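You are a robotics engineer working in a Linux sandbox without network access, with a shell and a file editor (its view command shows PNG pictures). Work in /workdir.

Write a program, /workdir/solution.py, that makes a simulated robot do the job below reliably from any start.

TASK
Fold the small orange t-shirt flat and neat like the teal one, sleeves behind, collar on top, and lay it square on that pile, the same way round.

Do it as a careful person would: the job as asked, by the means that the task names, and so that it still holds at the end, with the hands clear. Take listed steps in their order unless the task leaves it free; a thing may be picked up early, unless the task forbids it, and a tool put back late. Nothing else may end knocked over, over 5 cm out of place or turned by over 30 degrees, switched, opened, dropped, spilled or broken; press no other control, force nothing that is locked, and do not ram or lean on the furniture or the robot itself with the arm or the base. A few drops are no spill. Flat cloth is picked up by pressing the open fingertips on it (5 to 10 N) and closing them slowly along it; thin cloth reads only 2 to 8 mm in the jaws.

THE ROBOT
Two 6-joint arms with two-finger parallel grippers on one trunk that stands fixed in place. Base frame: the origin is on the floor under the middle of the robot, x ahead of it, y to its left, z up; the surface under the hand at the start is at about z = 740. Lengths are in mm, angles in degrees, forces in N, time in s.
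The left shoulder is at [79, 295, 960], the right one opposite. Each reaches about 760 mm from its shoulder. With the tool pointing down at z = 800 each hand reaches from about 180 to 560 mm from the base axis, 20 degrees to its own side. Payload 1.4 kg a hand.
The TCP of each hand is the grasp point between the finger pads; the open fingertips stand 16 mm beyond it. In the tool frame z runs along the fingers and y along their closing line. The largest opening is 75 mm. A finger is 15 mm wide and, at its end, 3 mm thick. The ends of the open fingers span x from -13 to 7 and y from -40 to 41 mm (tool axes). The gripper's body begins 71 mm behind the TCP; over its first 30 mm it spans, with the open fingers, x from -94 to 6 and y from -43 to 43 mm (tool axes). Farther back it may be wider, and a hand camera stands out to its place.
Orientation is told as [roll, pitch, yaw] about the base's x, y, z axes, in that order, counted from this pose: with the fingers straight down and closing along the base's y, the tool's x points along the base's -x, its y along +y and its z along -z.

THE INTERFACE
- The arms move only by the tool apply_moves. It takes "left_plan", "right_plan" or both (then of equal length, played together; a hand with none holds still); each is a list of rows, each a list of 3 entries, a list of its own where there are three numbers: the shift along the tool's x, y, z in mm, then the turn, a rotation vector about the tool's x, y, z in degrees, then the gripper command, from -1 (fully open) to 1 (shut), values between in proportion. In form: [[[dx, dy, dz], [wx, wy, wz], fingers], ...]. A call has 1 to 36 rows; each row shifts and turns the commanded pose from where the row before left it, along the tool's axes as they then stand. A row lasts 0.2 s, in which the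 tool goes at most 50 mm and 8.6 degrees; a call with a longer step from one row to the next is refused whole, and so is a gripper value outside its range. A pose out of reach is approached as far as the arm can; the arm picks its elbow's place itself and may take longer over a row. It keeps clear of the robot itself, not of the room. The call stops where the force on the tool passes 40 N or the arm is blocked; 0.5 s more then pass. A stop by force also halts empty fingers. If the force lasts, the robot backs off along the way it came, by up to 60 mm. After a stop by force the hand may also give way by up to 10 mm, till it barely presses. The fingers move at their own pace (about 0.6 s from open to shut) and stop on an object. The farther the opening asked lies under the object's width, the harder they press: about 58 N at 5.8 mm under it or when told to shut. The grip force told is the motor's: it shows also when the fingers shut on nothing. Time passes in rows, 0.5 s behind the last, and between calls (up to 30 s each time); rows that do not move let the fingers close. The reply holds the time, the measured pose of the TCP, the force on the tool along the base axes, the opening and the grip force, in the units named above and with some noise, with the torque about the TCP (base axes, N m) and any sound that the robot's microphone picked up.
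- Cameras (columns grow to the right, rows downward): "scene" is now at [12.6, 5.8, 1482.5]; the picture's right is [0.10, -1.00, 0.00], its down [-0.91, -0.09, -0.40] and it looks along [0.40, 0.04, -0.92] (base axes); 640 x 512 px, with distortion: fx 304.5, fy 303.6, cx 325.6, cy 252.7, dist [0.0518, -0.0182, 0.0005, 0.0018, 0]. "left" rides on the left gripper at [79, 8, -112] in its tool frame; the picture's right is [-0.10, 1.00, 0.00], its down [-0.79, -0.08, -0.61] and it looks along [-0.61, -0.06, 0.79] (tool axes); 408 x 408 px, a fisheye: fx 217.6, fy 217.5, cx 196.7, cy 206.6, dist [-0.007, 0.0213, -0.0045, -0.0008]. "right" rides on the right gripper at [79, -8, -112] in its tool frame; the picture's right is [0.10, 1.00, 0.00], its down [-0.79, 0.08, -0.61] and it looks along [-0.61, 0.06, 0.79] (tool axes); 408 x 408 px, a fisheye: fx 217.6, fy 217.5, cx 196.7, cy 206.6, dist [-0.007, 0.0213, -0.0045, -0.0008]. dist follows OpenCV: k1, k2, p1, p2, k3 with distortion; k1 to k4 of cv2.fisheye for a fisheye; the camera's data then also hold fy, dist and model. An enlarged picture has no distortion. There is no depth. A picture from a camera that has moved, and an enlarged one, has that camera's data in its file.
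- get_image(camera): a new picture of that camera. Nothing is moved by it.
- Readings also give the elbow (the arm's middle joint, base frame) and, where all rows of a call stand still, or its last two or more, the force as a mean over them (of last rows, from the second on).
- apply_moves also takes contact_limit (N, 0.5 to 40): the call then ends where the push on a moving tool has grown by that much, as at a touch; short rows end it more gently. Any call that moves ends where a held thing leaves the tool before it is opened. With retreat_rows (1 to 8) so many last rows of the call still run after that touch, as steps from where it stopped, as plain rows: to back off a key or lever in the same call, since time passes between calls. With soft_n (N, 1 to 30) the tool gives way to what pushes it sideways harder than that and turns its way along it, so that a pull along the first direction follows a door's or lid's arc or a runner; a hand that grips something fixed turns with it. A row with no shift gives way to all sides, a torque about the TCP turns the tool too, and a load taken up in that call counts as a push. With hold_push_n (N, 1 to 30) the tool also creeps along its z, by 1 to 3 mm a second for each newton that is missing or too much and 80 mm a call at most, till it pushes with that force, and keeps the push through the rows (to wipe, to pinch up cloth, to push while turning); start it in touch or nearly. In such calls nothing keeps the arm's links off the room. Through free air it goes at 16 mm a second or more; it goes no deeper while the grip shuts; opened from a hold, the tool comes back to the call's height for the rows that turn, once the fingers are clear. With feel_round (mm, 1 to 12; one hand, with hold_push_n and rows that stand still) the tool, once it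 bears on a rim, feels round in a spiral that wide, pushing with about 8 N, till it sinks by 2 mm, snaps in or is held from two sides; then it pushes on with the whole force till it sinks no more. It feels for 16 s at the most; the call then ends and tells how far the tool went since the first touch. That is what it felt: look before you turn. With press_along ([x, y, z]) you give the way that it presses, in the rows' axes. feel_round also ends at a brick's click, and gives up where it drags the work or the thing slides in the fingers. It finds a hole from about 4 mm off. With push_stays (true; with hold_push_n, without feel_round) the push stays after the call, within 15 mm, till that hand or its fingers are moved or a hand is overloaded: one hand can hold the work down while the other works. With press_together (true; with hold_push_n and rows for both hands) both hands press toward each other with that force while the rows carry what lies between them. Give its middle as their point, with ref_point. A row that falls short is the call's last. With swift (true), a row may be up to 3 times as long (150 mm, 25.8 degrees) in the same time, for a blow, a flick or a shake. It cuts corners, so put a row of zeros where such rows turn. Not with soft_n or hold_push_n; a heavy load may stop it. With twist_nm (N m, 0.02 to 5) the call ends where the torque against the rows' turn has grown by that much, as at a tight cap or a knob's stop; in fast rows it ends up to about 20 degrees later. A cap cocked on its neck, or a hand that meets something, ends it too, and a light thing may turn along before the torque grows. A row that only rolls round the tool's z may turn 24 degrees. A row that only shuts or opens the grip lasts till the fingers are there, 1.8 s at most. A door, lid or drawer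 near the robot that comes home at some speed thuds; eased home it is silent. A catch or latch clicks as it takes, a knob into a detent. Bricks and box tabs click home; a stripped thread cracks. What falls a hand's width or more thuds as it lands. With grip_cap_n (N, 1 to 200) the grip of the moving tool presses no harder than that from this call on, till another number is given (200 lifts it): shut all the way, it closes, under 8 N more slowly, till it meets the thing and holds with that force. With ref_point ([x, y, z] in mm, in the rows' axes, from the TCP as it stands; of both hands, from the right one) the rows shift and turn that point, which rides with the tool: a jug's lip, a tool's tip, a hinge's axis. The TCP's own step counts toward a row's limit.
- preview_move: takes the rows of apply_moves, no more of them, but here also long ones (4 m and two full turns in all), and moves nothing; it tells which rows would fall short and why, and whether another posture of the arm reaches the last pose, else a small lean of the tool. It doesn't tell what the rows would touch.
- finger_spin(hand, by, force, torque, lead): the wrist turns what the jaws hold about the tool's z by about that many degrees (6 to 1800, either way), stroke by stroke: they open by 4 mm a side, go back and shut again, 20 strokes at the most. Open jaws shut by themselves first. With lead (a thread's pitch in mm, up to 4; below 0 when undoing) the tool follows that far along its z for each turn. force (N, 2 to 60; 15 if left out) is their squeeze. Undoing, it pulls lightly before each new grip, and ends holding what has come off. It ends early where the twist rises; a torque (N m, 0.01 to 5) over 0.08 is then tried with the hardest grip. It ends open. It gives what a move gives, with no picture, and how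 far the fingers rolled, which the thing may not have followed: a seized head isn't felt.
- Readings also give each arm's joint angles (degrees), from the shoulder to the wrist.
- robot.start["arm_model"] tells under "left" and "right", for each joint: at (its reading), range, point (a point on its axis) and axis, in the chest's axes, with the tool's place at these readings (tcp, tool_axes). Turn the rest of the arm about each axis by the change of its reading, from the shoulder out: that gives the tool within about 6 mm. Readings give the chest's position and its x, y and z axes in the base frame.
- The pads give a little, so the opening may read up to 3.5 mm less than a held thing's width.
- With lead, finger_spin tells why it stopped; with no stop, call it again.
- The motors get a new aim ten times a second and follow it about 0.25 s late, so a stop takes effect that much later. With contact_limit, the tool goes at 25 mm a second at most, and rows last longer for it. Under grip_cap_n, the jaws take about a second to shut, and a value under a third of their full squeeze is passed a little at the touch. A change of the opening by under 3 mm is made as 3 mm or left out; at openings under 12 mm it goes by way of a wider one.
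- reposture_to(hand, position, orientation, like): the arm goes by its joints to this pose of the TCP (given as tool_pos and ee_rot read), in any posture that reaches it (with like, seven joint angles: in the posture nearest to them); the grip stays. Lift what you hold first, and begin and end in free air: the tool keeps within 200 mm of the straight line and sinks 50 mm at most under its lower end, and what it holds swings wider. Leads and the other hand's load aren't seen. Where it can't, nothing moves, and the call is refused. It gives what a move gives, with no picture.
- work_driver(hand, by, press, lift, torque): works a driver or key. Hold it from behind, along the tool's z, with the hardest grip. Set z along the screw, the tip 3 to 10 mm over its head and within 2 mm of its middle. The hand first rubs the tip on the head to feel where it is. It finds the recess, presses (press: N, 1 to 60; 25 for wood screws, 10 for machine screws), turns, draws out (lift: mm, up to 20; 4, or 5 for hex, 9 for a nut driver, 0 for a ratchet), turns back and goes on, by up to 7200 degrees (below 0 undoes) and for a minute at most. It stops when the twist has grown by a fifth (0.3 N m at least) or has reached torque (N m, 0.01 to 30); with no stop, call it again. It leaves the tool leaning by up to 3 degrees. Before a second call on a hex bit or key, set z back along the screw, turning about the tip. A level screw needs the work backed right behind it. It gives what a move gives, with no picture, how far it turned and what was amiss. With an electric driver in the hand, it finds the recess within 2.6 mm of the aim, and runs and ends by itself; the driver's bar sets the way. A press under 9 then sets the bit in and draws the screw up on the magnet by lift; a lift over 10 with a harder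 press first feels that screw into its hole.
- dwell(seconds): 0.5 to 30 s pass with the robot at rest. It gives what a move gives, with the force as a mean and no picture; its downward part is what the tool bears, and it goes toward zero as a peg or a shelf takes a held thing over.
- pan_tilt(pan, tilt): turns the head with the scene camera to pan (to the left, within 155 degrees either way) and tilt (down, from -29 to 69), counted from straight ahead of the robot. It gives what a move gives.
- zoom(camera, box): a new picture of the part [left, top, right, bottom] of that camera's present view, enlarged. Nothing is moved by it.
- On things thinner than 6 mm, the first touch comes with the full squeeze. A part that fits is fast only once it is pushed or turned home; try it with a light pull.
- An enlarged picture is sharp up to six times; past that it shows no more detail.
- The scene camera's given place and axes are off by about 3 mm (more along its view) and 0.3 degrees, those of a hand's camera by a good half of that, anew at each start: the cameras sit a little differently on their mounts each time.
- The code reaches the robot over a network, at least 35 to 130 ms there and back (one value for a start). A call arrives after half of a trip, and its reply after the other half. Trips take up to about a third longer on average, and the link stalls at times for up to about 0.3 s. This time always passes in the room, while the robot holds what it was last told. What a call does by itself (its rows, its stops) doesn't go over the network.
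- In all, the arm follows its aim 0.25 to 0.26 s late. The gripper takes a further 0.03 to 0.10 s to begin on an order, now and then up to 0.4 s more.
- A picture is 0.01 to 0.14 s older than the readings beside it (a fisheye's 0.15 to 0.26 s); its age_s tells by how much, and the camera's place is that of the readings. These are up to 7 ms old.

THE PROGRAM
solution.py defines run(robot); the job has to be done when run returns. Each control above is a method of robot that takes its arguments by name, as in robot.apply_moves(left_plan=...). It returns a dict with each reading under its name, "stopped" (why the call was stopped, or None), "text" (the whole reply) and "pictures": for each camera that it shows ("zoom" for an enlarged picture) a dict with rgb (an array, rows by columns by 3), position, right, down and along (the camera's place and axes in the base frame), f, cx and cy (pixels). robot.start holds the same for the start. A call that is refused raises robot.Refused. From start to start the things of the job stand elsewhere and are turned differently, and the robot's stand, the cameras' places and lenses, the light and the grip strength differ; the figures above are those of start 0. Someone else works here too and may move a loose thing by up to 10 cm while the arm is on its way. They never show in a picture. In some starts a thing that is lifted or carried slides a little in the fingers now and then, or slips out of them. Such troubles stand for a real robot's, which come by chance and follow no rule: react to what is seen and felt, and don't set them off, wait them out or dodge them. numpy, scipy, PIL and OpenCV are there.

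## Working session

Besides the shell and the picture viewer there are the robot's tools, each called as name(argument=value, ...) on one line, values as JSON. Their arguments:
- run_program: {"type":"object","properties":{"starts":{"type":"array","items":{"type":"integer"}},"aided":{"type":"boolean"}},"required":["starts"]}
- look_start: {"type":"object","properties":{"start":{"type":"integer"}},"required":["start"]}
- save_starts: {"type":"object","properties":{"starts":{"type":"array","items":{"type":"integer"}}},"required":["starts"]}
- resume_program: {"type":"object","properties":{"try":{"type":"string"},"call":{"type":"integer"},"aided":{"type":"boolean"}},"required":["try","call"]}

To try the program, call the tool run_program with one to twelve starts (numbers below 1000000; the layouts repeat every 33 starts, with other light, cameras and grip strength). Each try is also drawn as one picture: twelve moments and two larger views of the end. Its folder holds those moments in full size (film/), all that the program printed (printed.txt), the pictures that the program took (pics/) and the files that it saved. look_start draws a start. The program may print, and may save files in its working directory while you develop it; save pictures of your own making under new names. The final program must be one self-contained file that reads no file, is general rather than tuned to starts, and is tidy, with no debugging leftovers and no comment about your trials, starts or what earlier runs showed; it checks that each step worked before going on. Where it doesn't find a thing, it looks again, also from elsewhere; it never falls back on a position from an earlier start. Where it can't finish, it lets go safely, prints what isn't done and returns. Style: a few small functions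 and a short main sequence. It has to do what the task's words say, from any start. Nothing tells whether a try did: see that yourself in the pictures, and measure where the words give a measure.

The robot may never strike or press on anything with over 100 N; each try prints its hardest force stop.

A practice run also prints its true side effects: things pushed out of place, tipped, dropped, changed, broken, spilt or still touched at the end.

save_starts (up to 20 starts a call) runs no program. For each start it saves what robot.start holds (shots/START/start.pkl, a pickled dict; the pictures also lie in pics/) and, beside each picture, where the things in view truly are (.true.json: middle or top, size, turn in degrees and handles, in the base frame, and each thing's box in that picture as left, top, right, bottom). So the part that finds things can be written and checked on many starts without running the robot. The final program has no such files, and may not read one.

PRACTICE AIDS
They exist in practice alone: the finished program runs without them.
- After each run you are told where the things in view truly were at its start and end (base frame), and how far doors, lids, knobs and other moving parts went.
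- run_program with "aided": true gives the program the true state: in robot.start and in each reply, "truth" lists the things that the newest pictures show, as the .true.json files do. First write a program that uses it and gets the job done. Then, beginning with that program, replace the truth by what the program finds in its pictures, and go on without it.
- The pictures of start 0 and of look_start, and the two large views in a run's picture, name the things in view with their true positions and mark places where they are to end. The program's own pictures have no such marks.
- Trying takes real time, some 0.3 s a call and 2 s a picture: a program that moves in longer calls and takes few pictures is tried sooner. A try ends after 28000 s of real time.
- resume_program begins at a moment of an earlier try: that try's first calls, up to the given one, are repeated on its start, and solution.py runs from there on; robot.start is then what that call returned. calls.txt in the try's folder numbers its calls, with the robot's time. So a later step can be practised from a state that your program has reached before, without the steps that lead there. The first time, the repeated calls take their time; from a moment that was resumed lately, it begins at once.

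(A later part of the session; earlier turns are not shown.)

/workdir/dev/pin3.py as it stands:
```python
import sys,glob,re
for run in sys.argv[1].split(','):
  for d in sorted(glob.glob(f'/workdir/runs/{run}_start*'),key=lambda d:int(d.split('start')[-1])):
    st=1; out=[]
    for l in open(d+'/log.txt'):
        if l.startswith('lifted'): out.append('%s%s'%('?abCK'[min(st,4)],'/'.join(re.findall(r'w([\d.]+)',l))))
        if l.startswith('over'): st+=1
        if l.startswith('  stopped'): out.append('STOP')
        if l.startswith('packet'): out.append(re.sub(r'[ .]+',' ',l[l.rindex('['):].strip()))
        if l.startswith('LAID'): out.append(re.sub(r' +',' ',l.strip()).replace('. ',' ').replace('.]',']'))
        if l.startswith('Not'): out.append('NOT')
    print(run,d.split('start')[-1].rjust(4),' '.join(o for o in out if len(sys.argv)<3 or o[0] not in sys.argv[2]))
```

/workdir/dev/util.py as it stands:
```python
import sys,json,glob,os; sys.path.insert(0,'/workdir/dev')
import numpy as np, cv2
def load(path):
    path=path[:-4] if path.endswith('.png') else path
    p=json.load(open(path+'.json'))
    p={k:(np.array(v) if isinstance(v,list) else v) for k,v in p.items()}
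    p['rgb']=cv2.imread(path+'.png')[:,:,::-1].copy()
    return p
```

run_program(starts=[213,226,235,236,237,241,242,244,245,247,251,253])

```text
start 213: the program ran to its end; ended at 264 s after 199 calls; force stops 0; side effects: none; picture: runs/075_start213/film.png
truly, at the start (base frame, mm): small orange t-shirt middle [520.0, 131.0, 742.0], its own corners (two of the hem, then the upper outer ends) [[713.0, 340.0, 742.0], [781.0, 14.0, 742.0], [459.0, -140.0, 743.0], [357.0, 354.0, 743.0]], the middle of its top edge [321.0, 89.0, 742.0], 100% lying open; folded teal t-shirt middle [552.0, -340.0, 771.0], turned 101.0 degrees; folded yellow t-shirt middle [538.0, -341.0, 750.0], turned 99.0 degrees
truly, at the end (base frame, mm): small orange t-shirt middle [556.0, -338.0, 795.0], its own corners (two of the hem, then the upper outer ends) [[463.0, -376.0, 791.0], [449.0, -337.0, 791.0], [553.0, -390.0, 804.0], [582.0, -331.0, 786.0]], the middle of its top edge [449.0, -355.0, 790.0], 25% lying open

start 226: the program ran to its end; ended at 265 s after 210 calls; force stops 0; side effects: none; picture: runs/075_start226/film.png
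truly, at the start (base frame, mm): small orange t-shirt middle [407.0, 50.0, 742.0], its own corners (two of the hem, then the upper outer ends) [[602.0, 258.0, 742.0], [666.0, -69.0, 742.0], [343.0, -220.0, 743.0], [245.0, 275.0, 743.0]], the middle of its top edge [208.0, 10.0, 742.0], 100% lying open; folded teal t-shirt middle [328.0, -395.0, 771.0], turned 77.0 degrees; folded yellow t-shirt middle [320.0, -383.0, 750.0], turned 75.0 degrees
truly, at the end (base frame, mm): small orange t-shirt middle [333.0, -369.0, 795.0], its own corners (two of the hem, then the upper outer ends) [[223.0, -354.0, 791.0], [240.0, -309.0, 793.0], [373.0, -312.0, 798.0], [342.0, -347.0, 790.0]], the middle of its top edge [244.0, -314.0, 795.0], 26% lying open; folded teal t-shirt middle [320.0, -372.0, 771.0], turned 67.0 degrees; folded yellow t-shirt middle [310.0, -367.0, 750.0], turned 67.0 degrees

start 235: the program ran to its end; ended at 293 s after 220 calls; force stops 0; side effects: none; picture: runs/075_start235/film.png
truly, at the start (base frame, mm): small orange t-shirt middle [452.0, 44.0, 742.0], its own corners (two of the hem, then the upper outer ends) [[659.0, 240.0, 742.0], [704.0, -90.0, 742.0], [372.0, -221.0, 743.0], [304.0, 279.0, 743.0]], the middle of its top edge [251.0, 17.0, 742.0], 100% lying open; folded teal t-shirt middle [392.0, -375.0, 771.0], turned 91.0 degrees; folded yellow t-shirt middle [381.0, -368.0, 750.0], turned 89.0 degrees
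truly, at the end (base frame, mm): small orange t-shirt middle [399.0, -374.0, 796.0], its own corners (two of the hem, then the upper outer ends) [[298.0, -397.0, 792.0], [296.0, -355.0, 792.0], [377.0, -407.0, 810.0], [430.0, -357.0, 791.0]], the middle of its top edge [288.0, -365.0, 791.0], 26% lying open; folded teal t-shirt middle [397.0, -373.0, 771.0], turned 92.0 degrees; folded yellow t-shirt middle [382.0, -373.0, 750.0], turned 92.0 degrees

start 236: the program ran to its end; ended at 266 s after 195 calls; force stops 0; side effects: none; picture: runs/075_start236/film.png
truly, at the start (base frame, mm): small orange t-shirt middle [420.0, -47.0, 742.0], its own corners (two of the hem, then the upper outer ends) [[676.0, 78.0, 742.0], [620.0, -250.0, 742.0], [265.0, -277.0, 743.0], [349.0, 221.0, 743.0]], the middle of its top edge [220.0, -13.0, 742.0], 100% lying open; folded teal t-shirt middle [420.0, -565.0, 771.0], turned 110.0 degrees; folded yellow t-shirt middle [407.0, -564.0, 750.0], turned 107.0 degrees
truly, at the end (base frame, mm): small orange t-shirt middle [420.0, -581.0, 796.0], its own corners (two of the hem, then the upper outer ends) [[322.0, -610.0, 798.0], [321.0, -568.0, 803.0], [414.0, -638.0, 799.0], [446.0, -612.0, 790.0]], the middle of its top edge [318.0, -599.0, 800.0], 25% lying open; folded teal t-shirt middle [416.0, -569.0, 771.0], turned 102.0 degrees; folded yellow t-shirt middle [396.0, -553.0, 750.0], turned 107.0 degrees

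start 237: the program ran to its end; ended at 253 s after 194 calls; force stops 0; side effects: none; picture: runs/075_start237/film.png
truly, at the start (base frame, mm): small orange t-shirt middle [498.0, 158.0, 742.0], its own corners (two of the hem, then the upper outer ends) [[736.0, 315.0, 742.0], [722.0, -18.0, 742.0], [372.0, -89.0, 743.0], [394.0, 415.0, 743.0]], the middle of its top edge [295.0, 167.0, 742.0], 100% lying open; folded teal t-shirt middle [442.0, -287.0, 771.0], turned 61.0 degrees; folded yellow t-shirt middle [439.0, -280.0, 750.0], turned 59.0 degrees
truly, at the end (base frame, mm): small orange t-shirt middle [459.0, -293.0, 795.0], its own corners (two of the hem, then the upper outer ends) [[353.0, -282.0, 792.0], [364.0, -244.0, 792.0], [436.0, -318.0, 800.0], [485.0, -326.0, 790.0]], the middle of its top edge [358.0, -251.0, 793.0], 27% lying open

start 241: the program ran to its end; ended at 178 s after 144 calls; force stops 0; side effects: none; picture: runs/075_start241/film.png
truly, at the start (base frame, mm): small orange t-shirt middle [464.0, -58.0, 742.0], its own corners (two of the hem, then the upper outer ends) [[702.0, 99.0, 742.0], [689.0, -233.0, 742.0], [339.0, -306.0, 743.0], [359.0, 199.0, 743.0]], the middle of its top edge [261.0, -50.0, 742.0], 100% lying open; folded teal t-shirt middle [470.0, -477.0, 771.0], turned 103.0 degrees; folded yellow t-shirt middle [456.0, -478.0, 750.0], turned 100.0 degrees
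truly, at the end (base frame, mm): small orange t-shirt middle [340.0, 63.0, 746.0], its own corners (two of the hem, then the upper outer ends) [[514.0, -135.0, 742.0], [329.0, -171.0, 757.0], [358.0, 156.0, 755.0], [406.0, 212.0, 749.0]], the middle of its top edge [283.0, 258.0, 742.0], 66% lying open; folded teal t-shirt middle [470.0, -477.0, 771.0], turned 103.0 degrees; folded yellow t-shirt middle [456.0, -478.0, 750.0], turned 100.0 degrees

start 242: the program ran to its end; ended at 313 s after 241 calls; force stops 0; side effects: none; picture: runs/075_start242/film.png
truly, at the start (base frame, mm): small orange t-shirt middle [427.0, -14.0, 742.0], its own corners (two of the hem, then the upper outer ends) [[623.0, 193.0, 742.0], [686.0, -134.0, 742.0], [362.0, -284.0, 743.0], [267.0, 212.0, 743.0]], the middle of its top edge [228.0, -53.0, 742.0], 100% lying open; folded teal t-shirt middle [333.0, -455.0, 771.0], turned 109.0 degrees; folded yellow t-shirt middle [320.0, -454.0, 750.0], turned 107.0 degrees
truly, at the end (base frame, mm): small orange t-shirt middle [332.0, -437.0, 795.0], its own corners (two of the hem, then the upper outer ends) [[240.0, -462.0, 795.0], [233.0, -437.0, 794.0], [340.0, -416.0, 792.0], [310.0, -421.0, 793.0]], the middle of its top edge [225.0, -450.0, 787.0], 26% lying open; folded teal t-shirt middle [330.0, -439.0, 771.0], turned 98.0 degrees; folded yellow t-shirt middle [311.0, -443.0, 750.0], turned 98.0 degrees

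start 244: the program ran to its end; ended at 254 s after 192 calls; force stops 0; side effects: none; picture: runs/075_start244/film.png
truly, at the start (base frame, mm): small orange t-shirt middle [447.0, 23.0, 742.0], its own corners (two of the hem, then the upper outer ends) [[723.0, 98.0, 742.0], [606.0, -214.0, 742.0], [251.0, -173.0, 743.0], [428.0, 300.0, 743.0]], the middle of its top edge [257.0, 94.0, 742.0], 100% lying open; folded teal t-shirt middle [311.0, -457.0, 771.0], turned 95.0 degrees; folded yellow t-shirt middle [297.0, -453.0, 750.0], turned 92.0 degrees
truly, at the end (base frame, mm): small orange t-shirt middle [327.0, -446.0, 795.0], its own corners (two of the hem, then the upper outer ends) [[222.0, -459.0, 792.0], [228.0, -423.0, 798.0], [299.0, -502.0, 798.0], [370.0, -483.0, 790.0]], the middle of its top edge [216.0, -425.0, 797.0], 25% lying open; folded teal t-shirt middle [312.0, -443.0, 771.0], turned 89.0 degrees; folded yellow t-shirt middle [299.0, -439.0, 750.0], turned 88.0 degrees

start 245: the program ran to its end; ended at 252 s after 206 calls; force stops 0; side effects: none; picture: runs/075_start245/film.png
truly, at the start (base frame, mm): small orange t-shirt middle [447.0, -19.0, 742.0], its own corners (two of the hem, then the upper outer ends) [[712.0, 86.0, 742.0], [631.0, -237.0, 742.0], [274.0, -235.0, 743.0], [398.0, 254.0, 743.0]], the middle of its top edge [250.0, 31.0, 742.0], 100% lying open; folded teal t-shirt middle [444.0, -491.0, 771.0], turned 67.0 degrees; folded yellow t-shirt middle [439.0, -484.0, 750.0], turned 65.0 degrees
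truly, at the end (base frame, mm): small orange t-shirt middle [462.0, -483.0, 795.0], its own corners (two of the hem, then the upper outer ends) [[354.0, -482.0, 791.0], [369.0, -436.0, 795.0], [435.0, -521.0, 804.0], [495.0, -515.0, 792.0]], the middle of its top edge [361.0, -446.0, 792.0], 26% lying open; folded teal t-shirt middle [457.0, -479.0, 771.0], turned 75.0 degrees; folded yellow t-shirt middle [447.0, -457.0, 750.0], turned 76.0 degrees

start 247: the program ran to its end; ended at 249 s after 190 calls; force stops 0; side effects: none; picture: runs/075_start247/film.png
truly, at the start (base frame, mm): small orange t-shirt middle [443.0, 90.0, 742.0], its own corners (two of the hem, then the upper outer ends) [[679.0, 249.0, 742.0], [669.0, -83.0, 742.0], [321.0, -159.0, 743.0], [336.0, 346.0, 743.0]], the middle of its top edge [240.0, 96.0, 742.0], 100% lying open; folded teal t-shirt middle [436.0, -288.0, 771.0], turned 101.0 degrees; folded yellow t-shirt middle [422.0, -289.0, 750.0], turned 98.0 degrees
truly, at the end (base frame, mm): small orange t-shirt middle [441.0, -285.0, 796.0], its own corners (two of the hem, then the upper outer ends) [[348.0, -305.0, 796.0], [334.0, -301.0, 795.0], [435.0, -344.0, 803.0], [465.0, -281.0, 789.0]], the middle of its top edge [335.0, -298.0, 798.0], 25% lying open

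start 251: the program ran to its end; ended at 259 s after 188 calls; force stops 0; side effects: none; picture: runs/075_start251/film.png
truly, at the start (base frame, mm): small orange t-shirt middle [489.0, 126.0, 742.0], its own corners (two of the hem, then the upper outer ends) [[758.0, 222.0, 742.0], [666.0, -98.0, 742.0], [309.0, -85.0, 743.0], [448.0, 400.0, 743.0]], the middle of its top edge [294.0, 181.0, 742.0], 100% lying open; folded teal t-shirt middle [469.0, -318.0, 771.0], turned 91.0 degrees; folded yellow t-shirt middle [459.0, -310.0, 750.0], turned 88.0 degrees
truly, at the end (base frame, mm): small orange t-shirt middle [480.0, -306.0, 795.0], its own corners (two of the hem, then the upper outer ends) [[384.0, -332.0, 795.0], [380.0, -296.0, 794.0], [482.0, -332.0, 803.0], [503.0, -311.0, 786.0]], the middle of its top edge [370.0, -316.0, 787.0], 26% lying open

start 253: the program ran to its end; ended at 255 s after 190 calls; force stops 0; side effects: none; picture: runs/075_start253/film.png
truly, at the start (base frame, mm): small orange t-shirt middle [416.0, 75.0, 742.0], its own corners (two of the hem, then the upper outer ends) [[620.0, 274.0, 742.0], [670.0, -55.0, 742.0], [341.0, -192.0, 743.0], [264.0, 307.0, 743.0]], the middle of its top edge [216.0, 44.0, 742.0], 100% lying open; folded teal t-shirt middle [359.0, -361.0, 771.0], turned 72.0 degrees; folded yellow t-shirt middle [353.0, -352.0, 750.0], turned 70.0 degrees
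truly, at the end (base frame, mm): small orange t-shirt middle [373.0, -359.0, 794.0], its own corners (two of the hem, then the upper outer ends) [[275.0, -354.0, 792.0], [274.0, -325.0, 792.0], [382.0, -349.0, 803.0], [374.0, -378.0, 794.0]], the middle of its top edge [270.0, -323.0, 794.0], 28% lying open; folded teal t-shirt middle [368.0, -356.0, 771.0], turned 75.0 degrees; folded yellow t-shirt middle [358.0, -344.0, 750.0], turned 76.0 degrees
```

```bash
cd /workdir/dev; python3 pin3.py 075; grep -H "^squared" ../runs/075_*/log.txt | sed 's/..\/runs\/075_//;s/array//g'; cat ../runs/075_start241/log.txt | cut -c1-200; python3 end.py o1 075 213,226,235,236,237,242,244,245,247,251,253 400
```

```text
075  213 a1.8/2.4 b2.6/2.8 C3.2/2.8 [230 173 ] K4.8/4.4 LAID [-4 4] 1.1 [226 193] [-116 -93] [108 99]
075  226 a2.1/2.8 b3.0/3.7 C2.8/2.5 [226 180 ] K2.1/5.3 NOT LAID [ 2 15] -7.8 [224 207] [-110 -82] [117 117]
075  235 a1.8/2.8 b3.5/3.7 C3.5/1.8 [206 181 ] K3.9/2.3 LAID [-2 7] -1.9 [226 193] [-116 -88] [110 105]
075  236 a2.1/3.1 b2.9/3.6 C3.6/3.1 [219 174 ] K2.1/5.7 LAID [-1 -0] 1.2 [216 176] [-110 -90] [106 87]
075  237 a2.1/3.9 b3.0/2.7 C3.6/2.4 [222 181 ] K3.0/4.8 LAID [-0 4] 2.1 [221 190] [-110 -92] [112 98]
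075  241 a2.3/3.8 STOP b0.0/32.9 STOP STOP b0.0/32.9 STOP STOP STOP b STOP b NOT
075  242 a3.2/2.4 b2.4/3.6 C1.6/3.0 C3.2/3.6 [230 184 ] K0.0/32.0 [223 186 ] K2.8/5.6 LAID [-1 5] -0.7 [223 193] [-112 -91] [111 101]
075  244 a2.0/3.5 b3.8/3.5 C3.2/2.0 [232 170 ] K4.8/4.5 LAID [3 6] -3.3 [233 176] [-116 -82] [121 97]
075  245 a3.0/3.6 b2.1/3.0 C3.6/1.8 [229 179 ] K4.5/6.6 LAID [-3 6] -1.3 [223 183] [-115 -87] [110 96]
075  247 a3.2/3.5 b2.2/3.5 C2.1/3.0 [221 174 ] K2.6/5.0 LAID [-2 0] 2.9 [218 181] [-113 -90] [110 91]
075  251 a2.0/3.5 b2.3/3.5 C3.5/2.6 [229 185 ] K3.8/3.8 LAID [-3 6] -1.0 [224 193] [-114 -91] [110 102]
075  253 a2.1/3.4 b2.9/3.9 C3.1/2.6 [225 194 ] K2.9/4.9 LAID [-3 4] -0.8 [219 205] [-114 -98] [106 107]
start213/log.txt:squared [-0.  2.] turn 1.7 edges [([100.,  93.]), ([-89., -89.])] tail -136.0
start226/log.txt:squared [ -0. -15.] turn -2.9 edges [([110., 103.]), ([-92., -73.])] tail -141.0
start235/log.txt:squared [ -0. -11.] turn -1.5 edges [([104.,  99.]), ([-86., -74.])] tail -140.0
start236/log.txt:squared [0. 4.] turn -3.5 edges [([77., 82.]), ([-100.,  -90.])] tail -139.0
start237/log.txt:squared [0. 1.] turn -0.8 edges [([90., 95.]), ([-91., -92.])] tail -141.0
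start242/log.txt:squared [ 0. -4.] turn -3.5 edges [([91., 95.]), ([-98., -88.])] tail -144.0
start244/log.txt:squared [-0. -7.] turn -4.8 edges [([84., 89.]), ([-93., -78.])] tail -132.0
start245/log.txt:squared [ 0. -4.] turn -2.8 edges [([88., 94.]), ([-91., -85.])] tail -136.0
start247/log.txt:squared [-0.  7.] turn 1.1 edges [([86., 87.]), ([-87., -93.])] tail -135.0
start251/log.txt:squared [ 0. -1.] turn 1.1 edges [([104.,  98.]), ([-89., -88.])] tail -140.0
start253/log.txt:squared [-0.  4.] turn -1.3 edges [([94., 98.]), ([-102., -102.])] tail -139.0
{}
frame [703. -72.] 177.8 gap 1.7 v+ [165. 164.] v- [-164. -164.] ext [  -0. -256.] [449. 256.]
frame [ 506. -178.] 87.9 gap 3.2 v+ [165. 164.] v- [-164. -163.] ext [   4. -257.] [446. 255.]
pressed {'left': [-16.0, 18.0, -10.0]} t=37/0 | l [292 154 738] e[ 7 -8 12] F[-4  3 15] w32.9 | r [ 363 -158  741] e[ 2  1 16] F[-2  0 11] w32.9
pressed {'right': [-26.0, 6.0, 0.1]} t=37/0 | l [292 154 738] e[ 7 -8 12] F[-4  3 15] w32.9 | r [ 363 -158  741] e[ 2  1 16] F[-2  0 11] w32.9
pressed {'left': [1.0, -9.0, 1.0]} t=41/0 | l [274 176 742] e[ 5 -4 12] F[-2  2 13] w32.8 | r [ 340 -153  740] e[ 5  1 15] F[-2  0  9] w32.9
pressed {'right': [14.0, 0.0, -1.9]} t=41/0 | l [274 176 742] e[ 5 -4 12] F[-2  2 13] w32.8 | r [ 340 -153  740] e[ 5  1 15] F[-2  0  9] w32.9
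pressed {'left': [0.0, 1.0, 1.1]} t=45/0 | l [274 167 742] e[ 4 -4 13] F[-1  2 15] w32.9 | r [ 350 -153  741] e[ 1  1 15] F[-3  0 10] w32.8
pressed {'right': [4.0, -0.0, 0.5]} t=45/0 | l [274 167 742] e[ 4 -4 13] F[-1  2 15] w32.9 | r [ 350 -153  741] e[ 1  1 15] F[-3  0 10] w32.8
lifted [0. 0.] t=52/0 | l [268 170 753] e[-2 -1 -3] F[ 0 -1 -2] w2.3 | r [ 346 -157  748] e[-3 -4 -7] F[ 0  1 -2] w3.8
over t=55/0 | l [530 155 758] e[-3 -2  4] F[-5  0  1] w2.3 | r [ 423 -155  756] e[-2  0  2] F[-1  0  1] w3.8
frame [ 470. -176.] 86.3 gap 3.9 v+ [82. 81.] v- [-166. -160.] ext [  -1. -251.] [446.  83.]
frame [ 326. -179.] 90.2 gap 3.8 v+ [82. 81.] v- [-167. -160.] ext [  -1. -251.] [447.  82.]
pressed {'left': [3.0, 2.0, -6.8]} t=98/0 | l [560 157 739] e[ 8 -2 25] F[-1  1  7] w32.9 | r [ 473 -160  741] e[ 3  1 21] F[-2  1  7] w33.1
pressed {'right': [5.0, -2.0, -2.6]} t=98/0 | l [560 157 739] e[ 8 -2 25] F[-1  1  7] w32.9 | r [ 473 -160  741] e[ 3  1 21] F[-2  1  7] w33.1
  !! margin left [555. 162. 755.] 516.0 [ 83.  17.  87.  -1. 100.]
  !! margin left [555. 162. 738.] 515.0 [ 82.  23.  82.  -1. 100.]
  !! margin left [555. 162. 704.] 514.0 [ 85.  25.  77.  -1. 100.]
  !! margin left [555. 162. 659.] 516.0 [ 93.  19.  75.  -1. 100.]
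  stopped: stopped in row 4 (left hand): the arm was blocked; the commanded pose is now the measured one []
  at t=104/0 | l [559 159 666] e[0 0 0] F[1 0 1] w32.9 | r [ 477 -163  743] e[0 0 0] F[ 1 -1  0] w32.9
pressed {'left': [-5.0, -1.0, 0.0]} t=104/0 | l [559 159 666] e[0 0 0] F[1 0 1] w32.9 | r [ 477 -163  743] e[0 0 0] F[ 1 -1  0] w32.9
pressed {'right': [-2.0, -3.0, 0.6]} t=104/0 | l [559 159 666] e[0 0 0] F[1 0 1] w32.9 | r [ 477 -163  743] e[0 0 0] F[ 1 -1  0] w32.9
  !! margin left [559. 159. 682.] 515.0 [ 89.  21.  76.  -1. 101.]
  !! margin left [554. 158. 682.] 510.0 [ 84.  31.  71.  -1. 101.]
  !! margin left [554. 158. 738.] 511.0 [ 78.  30.  77.  -1. 101.]
  !! margin left [554. 158. 725.] 510.0 [ 79.  31.  75.  -1. 101.]
pressed {'left': [1.0, 1.0, 0.0]} t=109/0 | l [553 158 741] e[-1 -1 25] F[-4  1  5] w33.1 | r [ 477 -162  743] e[0 0 0] F[1 1 0] w32.9
lifted failed w0.0 w32.9
frame [ 326. -180.] 89.0 gap 6.0 v+ [80. 82.] v- [-166. -159.] ext [  -1. -200.] [447.  83.]
pressed {'left': [7.0, 7.0, 9.3]} t=130/0 | l [513 138 739] e[ 5 -2 26] F[-3  0  7] w32.9 | r [ 472 -163  741] e[ 2  2 23] F[-3 -1 10] w33.1
pressed {'right': [4.0, -2.0, -2.7]} t=130/0 | l [513 138 739] e[ 5 -2 26] F[-3  0  7] w32.9 | r [ 472 -163  741] e[ 2  2 23] F[-3 -1 10] w33.1
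  !! margin left [516. 146. 755.] 517.0 [ 85.  14.  90.  -3. -69.]
  !! margin left [516. 146. 738.] 515.0 [ 83.  21.  85.  -3. -69.]
  !! margin left [516. 146. 703.] 514.0 [ 85.  24.  79.  -3. -69.]
  stopped: stopped in row 3 (left hand): the arm was blocked; the commanded pose is now the measured one []
  at t=134/0 | l [508 148 691] e[0 0 0] F[-1  0  1] w32.9 | r [ 477 -164  743] e[0 0 0] F[1 0 0] w32.9
  !! margin left [508. 148. 666.] 516.0 [ 93.  17.  80.  -3. -69.]
  stopped: stopped in row 3 (left hand): the arm was blocked (hand on something outside); the commanded pose is now the measured on []
  at t=136/0 | l [557 128 721] e[0 0 0] F[0 0 3] w32.9 | r [ 478 -164  743] e[0 0 0] F[0 1 0] w32.9
pressed {'left': [-50.0, 22.0, 13.1]} t=136/0 | l [557 128 721] e[0 0 0] F[0 0 3] w32.9 | r [ 478 -164  743] e[0 0 0] F[0 1 0] w32.9
pressed {'right': [-0.0, -1.0, -0.1]} t=136/0 | l [557 128 721] e[0 0 0] F[0 0 3] w32.9 | r [ 478 -164  743] e[0 0 0] F[0 1 0] w32.9
  !! margin left [557. 128. 737.] 517.0 [ 86.  14.  79.  -3. -69.]
  !! margin left [507. 150. 737.] 517.0 [ 87.  14.  91.  -7. -71.]
  !! margin left [507. 150. 738.] 517.0 [ 87.  14.  91.  -7. -71.]
  !! margin left [507. 150. 716.] 517.0 [ 89.  14.  88.  -7. -71.]
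pressed {'left': [-12.0, 5.0, -2.1]} t=140/0 | l [519 144 741] e[12 -6 25] F[-1 -2 11] w32.9 | r [ 479 -163  743] e[ 1  0 -1] F[0 1 0] w32.9
  !! margin left [507. 150. 716.] 517.0 [ 89.  14.  88.  -7. -71.]
  !! margin left [507. 150. 716.] 517.0 [ 89.  14.  88.  -7. -71.]
lifted failed w0.0 w32.9
  stopped: stopped in row 5 (left hand): the arm was blocked; the commanded pose is now the measured one []
  at t=145/0 | l [504 152 830] e[0 0 0] F[-4  1 -1] w32.9 | r [ 476 -165  828] e[0 0 0] F[ 0 -1 -1] w32.9
  stopped: stopped in row 20 (left hand): the arm was blocked; the commanded pose is now the measured one []
  at t=150/0
frame [ 342. -170.] 96.5 gap 11.0 v+ [80. 84.] v- [-172. -152.] ext [  -1. -171.] [445.  84.]
  stopped: None ['right hand out of reach, approached as far as the arm can: row 19 (row 19: the arm would meet the other arm; short by 6.0 mm and 1.0 degrees)']
  at t=157/0 | l [490 -64 850] e[0 0 0] F[-1  2  0] w32.9 | r [ 484 -171  852] e[0 0 0] F[-6 -2  0] w32.9
lifted failed w-1 w-1
frame [ 342. -170.] 96.6 gap 11.0 v+ [80. 84.] v- [-172. -152.] ext [  -1. -171.] [445.  84.]
  stopped: None ['right hand out of reach, approached as far as the arm can: row 19 (row 19: the arm would meet the other arm; short by 6.0 mm and 1.0 degrees)']
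  at t=168/0 | l [490 -64 851] e[0 0 0] F[-2  2  1] w32.9 | r [ 484 -172  852] e[0 0 0] F[-2 -2  0] w32.9
lifted failed w-1 w-1
Not done: the second side is not folded over
```

View /workdir/runs/075_start241/film.png

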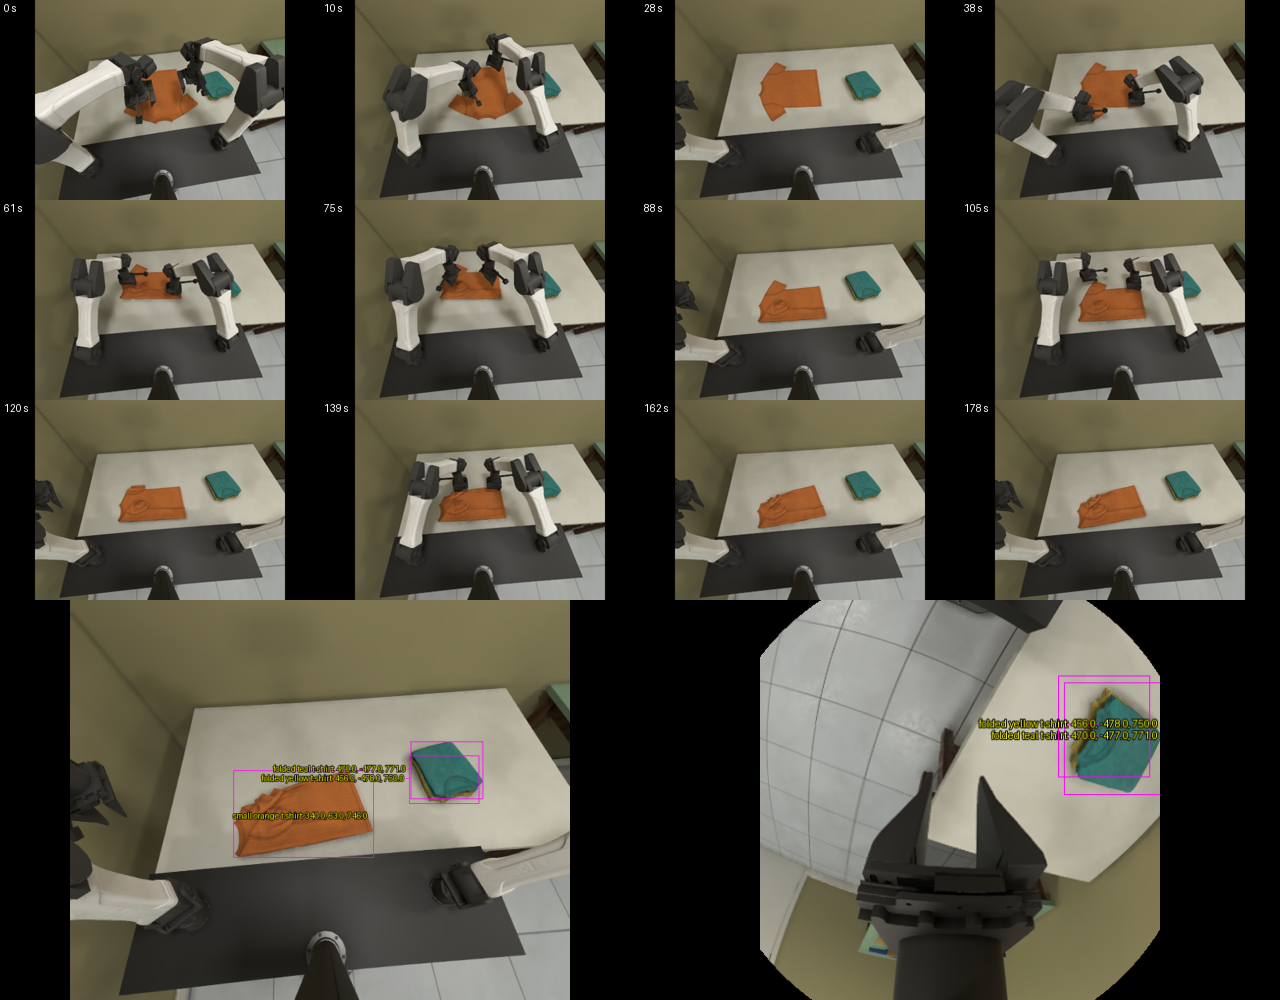

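```bash
cd /workdir/runs/075_start241; ls; grep -n "" calls.txt | sed -n 68,92p | cut -c1-260; ls pics | tr '\n' ' '; cat printed.txt | tail; grep -h "margin" ../0{64,65,72,75}_*/log.txt | wc -l;  grep -c "margin" ../0{64,65,72,75}_*/log.txt | grep -v ":0"
```

```text
calls.txt
film
film.png
log.txt
pics
printed.txt
solution.py
68:68 87.7 s apply_moves
69:69 87.8 s get_image
70:70 87.9 s zoom
71:71 92.7 s apply_moves
72:72 92.8 s get_image
73:73 93.8 s apply_moves
74:74 94.5 s apply_moves
75:75 95.7 s apply_moves
76:76 96.8 s apply_moves
77:77 97.5 s apply_moves
78:78 97.6 s get_image
79:79 97.8 s get_image
80:80 98.7 s apply_moves
81:81 99.6 s apply_moves
82:82 100.6 s apply_moves
83:83 101.7 s apply_moves
84:84 103.6 s apply_moves
85:85 103.6 s get_image
86:86 103.8 s get_image
87:87 104.7 s apply_moves
88:88 105.5 s apply_moves
89:89 107.0 s apply_moves
90:90 108.0 s apply_moves
91:91 108.8 s apply_moves
92:92 108.8 s get_image
000_left.json 000_left.png 000_right.json 000_right.png 000_scene.json 000_scene.png 004_scene.json 004_scene.png 005_zoom.json 005_zoom.png 006_scene.json 006_scene.png 007_zoom.json 007_zoom.png 009_scene.json 009_scene.png 027_scene.json 027_scene.png 028_zoom.json 028_zoom.png 030_scene.json 030_scene.png 035_left.json 035_left.png 036_right.json 036_right.png 042_left.json 042_left.png 043_right.json 043_right.png 049_left.json 049_left.png 050_right.json 050_right.png 064_scene.json 064_scene.png 065_zoom.json 065_zoom.png 067_scene.json 067_scene.png 079_scene.json 079_scene.png 080_zoom.json 080_zoom.png 082_scene.json 082_scene.png 088_left.json 088_left.png 089_right.json 089_right.png 096_left.json 096_left.png 097_right.json 097_right.png 104_left.json 104_left.png 113_scene.json 113_scene.png 114_zoom.json 114_zoom.png 116_scene.json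 116_scene.png 122_left.json 122_left.png 123_right.json 123_right.png 130_left.json 130_left.png 131_right.json 131_right.png 137_left.json 137_left.png 145_scene.json 145_scene.png 146_zoom.json 146_zoom.png 153_scene.json 153_scene.png 154_zoom.json 154_zoom.png 21
../065_start229/log.txt:2
../072_start236/log.txt:1
../075_start241/log.txt:18
```

View /workdir/dev/o1.png

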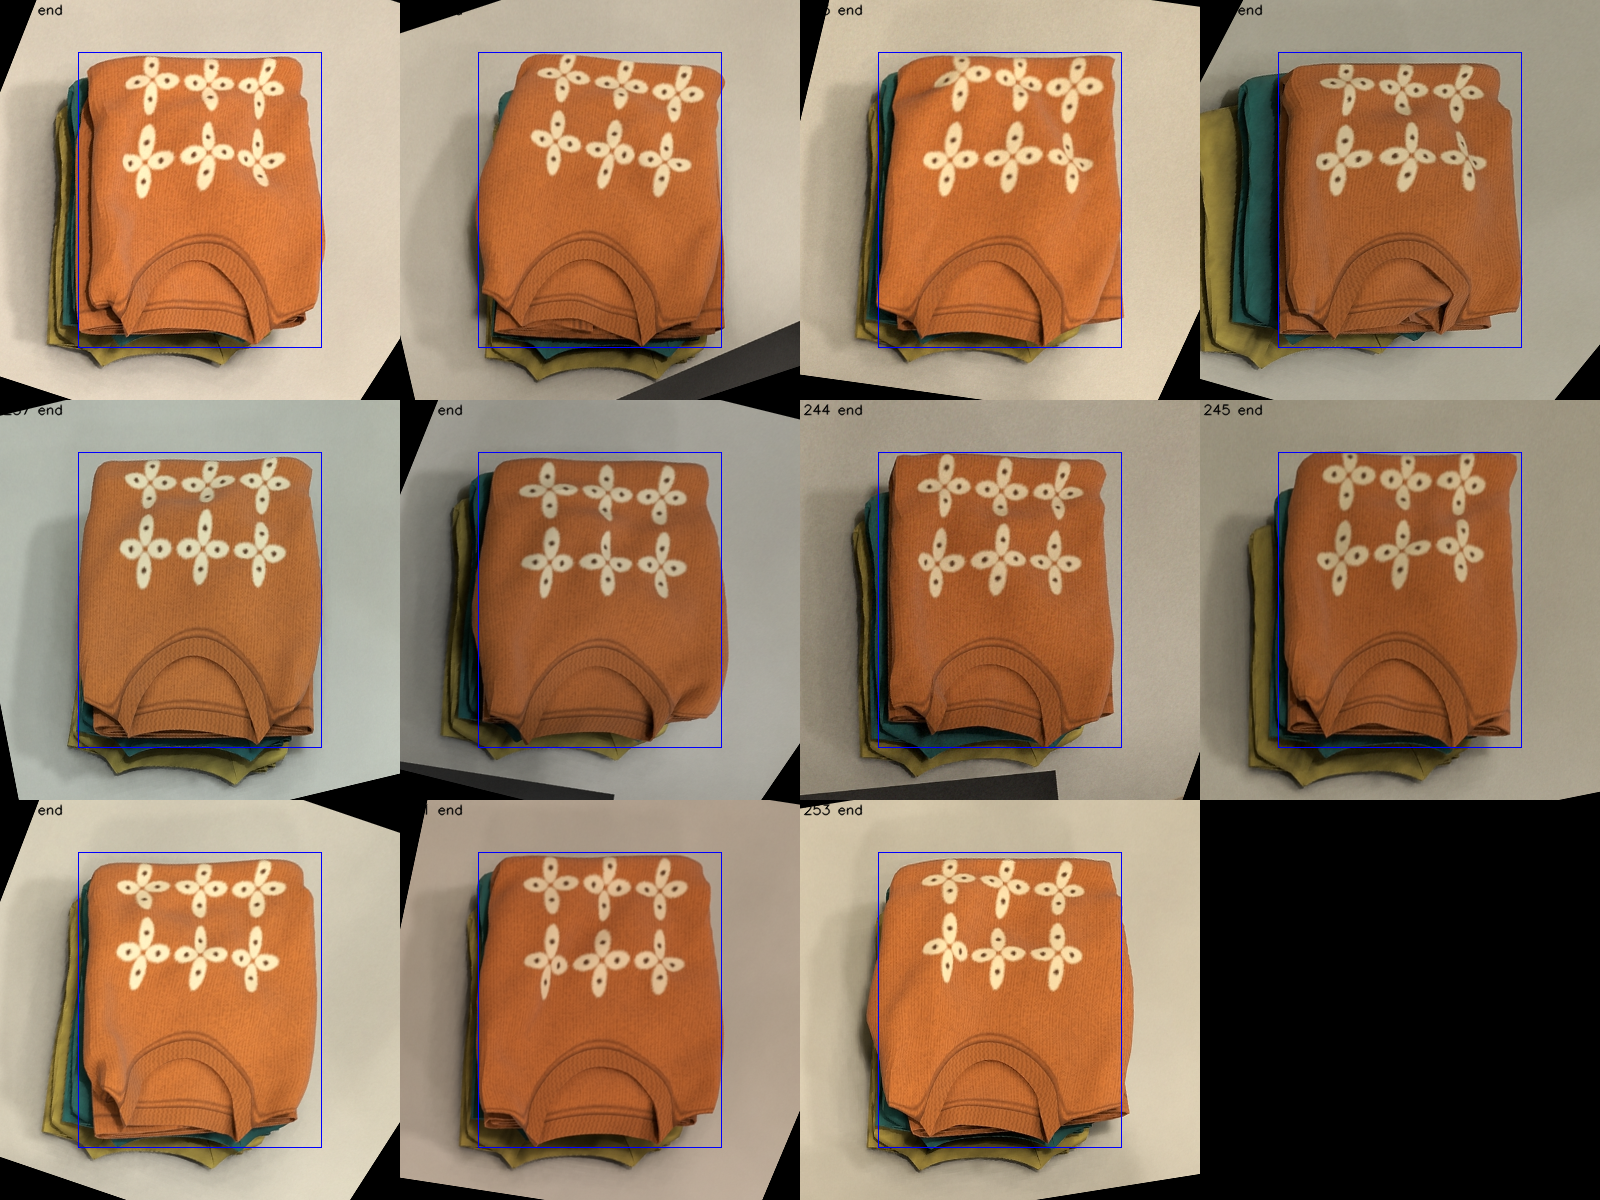

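```bash
cd /workdir/dev; cat seq.py; cat end.py; tail -16 ../runs/075_start226/log.txt | cut -c1-220; tail -12 ../runs/075_start236/log.txt | cut -c1-220; python3 seq.py o2 075 226
```

```text
# usage: seq.py out run start : all zooms as top views
from util import *
from core import *
out,run,s=sys.argv[1:4]; ims=[]
for f in sorted(glob.glob(f'/workdir/runs/{run}_start{s}/pics/*_zoom.png')):
    p=load(f); o=outline(p,'orange',(450,0),500,8,3.0)
    if o is None: continue
    c=(o.max(0)+o.min(0))/2
    uv=project(p,np.array([[c[0],c[1],745]]))[0]
    if np.abs(uv/np.array(p['rgb'].shape[1::-1])-0.5).max()>0.2: continue
    x,y=np.meshgrid(c[0]+np.linspace(270,-270,460),c[1]+np.linspace(270,-270,460),indexing='ij')
    uv=project(p,np.dstack([x,y,np.full_like(x,748)])).astype(np.float32)
    im=cv2.remap(p['rgb'],uv[...,0],uv[...,1],cv2.INTER_CUBIC)[...,::-1].astype(float)
    im=(im*(200/np.percentile(im,90))).clip(0,255).astype(np.uint8); cv2.putText(im,f.split('/')[-1][:3],(3,14),0,0.5,(0,0,255),1,cv2.LINE_AA); ims.append(im)
while len(ims)%4: ims.append(np.zeros_like(ims[0]))
cv2.imwrite(f'/workdir/dev/{out}.png',np.vstack([np.hstack(ims[i:i+4]) for i in range(0,len(ims),4)]))
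# usage: laid.py out run starts : packet before the carry, during the crossing, and as laid
from util import *
from core import *
import re
out,run=sys.argv[1],sys.argv[2]
size=int(sys.argv[4]) if len(sys.argv)>4 else 310
def view(f,h,tag):
    p=load(f)
    d=p['along']; d=d+p['right']*(p['rgb'].shape[1]/2-p['cx'])/p['f']+p['down']*(p['rgb'].shape[0]/2-p['cy'])/p['f']; c=p['position']+d*(740+h-p['position'][2])/d[2]
    o=outline(p,'orange',c,330,h,2.0)
    if o is None: return np.zeros((size,size,3),np.uint8)
    (cx,cy),_,a=cv2.minAreaRect(o.astype(np.float32)); a=(a+45)%90-45
    F=Frame((cx,cy),a); half=155
    g=np.linspace(half,-half,size); s,v=np.meshgrid(g,g,indexing='ij')
    P=F.origin+s[...,None]*F.s+v[...,None]*F.v+h*UP
    uv=project(p,P).astype(np.float32)
    im=cv2.remap(p['rgb'],uv[...,0],uv[...,1],cv2.INTER_LINEAR)[...,::-1].copy()
    k=size/2/half
    cv2.rectangle(im,(int(size/2-94.5*k),int(size/2-114.5*k)),(int(size/2+94.5*k),int(size/2+114.5*k)),(255,0,0),1)
    cv2.putText(im,tag,(3,14),0,0.45,(0,0,0),1,cv2.LINE_AA)
    return im
tiles=[]
for s in sys.argv[3].split(','):
    fs=sorted(glob.glob(f'/workdir/runs/{run}_start{s}/pics/*_zoom.png'))
    info=[]
    for f in fs[:0]:
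        p=load(f)
        o=outline(p,'orange',(430,-200),520,14,4.0)
        info.append(None if o is None else (o.mean(0),np.ptp(o,axis=0),cv2.contourArea(o.astype(np.float32))))
    pk=[i for i,x in enumerate(info) if x and x[1].max()<290 and abs(x[0][1])<70 and x[2]>30000]
    ld=[i for i,x in enumerate(info) if x and x[1].max()<360 and x[0][1]<-200 and x[2]>38000 and x[0][0]>330 and pk and i>pk[-1]]
    col=[view(fs[-1],60,s+' end')]
    tiles.append(np.vstack([c if c is not None else np.zeros((size,size,3),np.uint8) for c in col]))
cv2.imwrite(f'/workdir/dev/{out}.png',np.vstack([np.hstack((tiles+[tiles[0]*0]*4)[i:i+4]) for i in range(0,len(tiles),4)]))
teal [ 379. -242.] -21.2 [219. 181.]
packet [336.   2.] 8.9 [226. 180.]
pressed {'left': [-7.0, -1.0, 0.0]} t=210/0 | l [431  70 757] e[12 -5 19] F[-1  1  7] w32.4 | r [442 -55 747] e[ 3  2 18] F[-3 -2  8] w33.4
pressed {'right': [-1.0, -0.0, 0.0]} t=210/0 | l [431  70 757] e[12 -5 19] F[-1  1  7] w32.4 | r [442 -55 747] e[ 3  2 18] F[-3 -2  8] w33.4
pressed {'left': [4.0, 1.0, 0.0]} t=214/0 | l [423  68 757] e[10 -6 19] F[-1  1  7] w32.4 | r [442 -55 747] e[ 3  2 18] F[-1 -2  7] w33.4
pressed {'left': [4.0, 1.0, 0.0]} t=216/0 | l [426  68 757] e[10 -7 19] F[-2  2  6] w32.4 | r [442 -55 747] e[ 3  3 18] F[-1 -1  8] w33.4
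lifted [-0.2  1.4] t=223/0 | l [416  73 765] e[ 0 -2 -4] F[ 1 -1 -2] w2.1 | r [437 -56 753] e[-2  1 -8] F[ 3  1 -1] w5.3
hover t=231/0 | l [ 467 -202  823] e[-3  1  6] F[ 1 -1  1] w2.1 | r [ 414 -331  817] e[-6  2 -3] F[-2  1  0] w5.1
squared [ -0. -15.] turn -2.9 edges [array([110., 103.]), array([-92., -73.])] tail -141.0
down t=234/0 | l [ 495 -225  814] e[ 1  3 -3] F[-2  1  0] w2.1 | r [ 433 -352  796] e[-3  3 -1] F[-1  1  1] w5.1
Not done: the shirt is on the pile, but its size or an edge is 26 mm off
LAID [ 2. 15.] -7.8 [224. 207.] [-110.  -82.] [117. 117.]
push [ 387. -229.] -29.0 goal [ 330. -375.] -22
beside t=254/0 | r [ 420 -140  751] e[-4  1 -7] F[ 3  2 -1] w75.0
pushed t=257/0 | r [ 356 -274  754] e[ 5  7 -3] F[ 3  1 -1] w75.0
orange [ 323. -356.] -29.6 [224. 202.]
pressed {'left': [6.0, 1.0, 0.0]} t=210/0 | l [435  80 752] e[ 6 -4 18] F[-2  1  6] w32.5 | r [447 -47 748] e[ 6  4 18] F[-2 -1  7] w31.9
pressed {'right': [1.0, 0.0, 0.0]} t=210/0 | l [435  80 752] e[ 6 -4 18] F[-2  1  6] w32.5 | r [447 -47 748] e[ 6  4 18] F[-2 -1  7] w31.9
pressed {'left': [3.0, 0.0, 0.0]} t=214/0 | l [439  78 752] e[ 4 -6 18] F[0 0 5] w32.5 | r [447 -48 748] e[ 6  4 18] F[-1 -1  6] w31.9
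lifted [-1.5  0.6] t=220/0 | l [432  82 763] e[-3 -2 -4] F[ 2 -2 -1] w2.1 | r [438 -52 752] e[ -2   0 -10] F[ 0  1 -2] w5.7
hover t=229/0 | l [ 463 -244  829] e[-8 -7 11] F[-4  3  2] w2.1 | r [ 435 -366  818] e[-3  6 -1] F[-3  1  0] w5.7
squared [0. 4.] turn -3.5 edges [array([77., 82.]), array([-100.,  -90.])] tail -139.0
down t=232/0 | l [ 493 -245  818] e[-10  -5  -3] F[-4  2  0] w2.1 | r [ 458 -369  797] e[-2  4  0] F[-1  1  1] w5.5
LAID [-1. -0.] 1.2 [216. 176.] [-110.  -90.] [106.  87.]
push [ 384. -287.] -12.5 goal [ 417. -564.] 6
beside t=254/0 | r [ 379 -188  750] e[-2  1 -6] F[ 0  0 -2] w75.0
pushed t=258/0 | r [ 378 -470  756] e[2 3 0] F[0 0 1] w75.0
orange [ 413. -581.] 13.6 [213. 189.]
```

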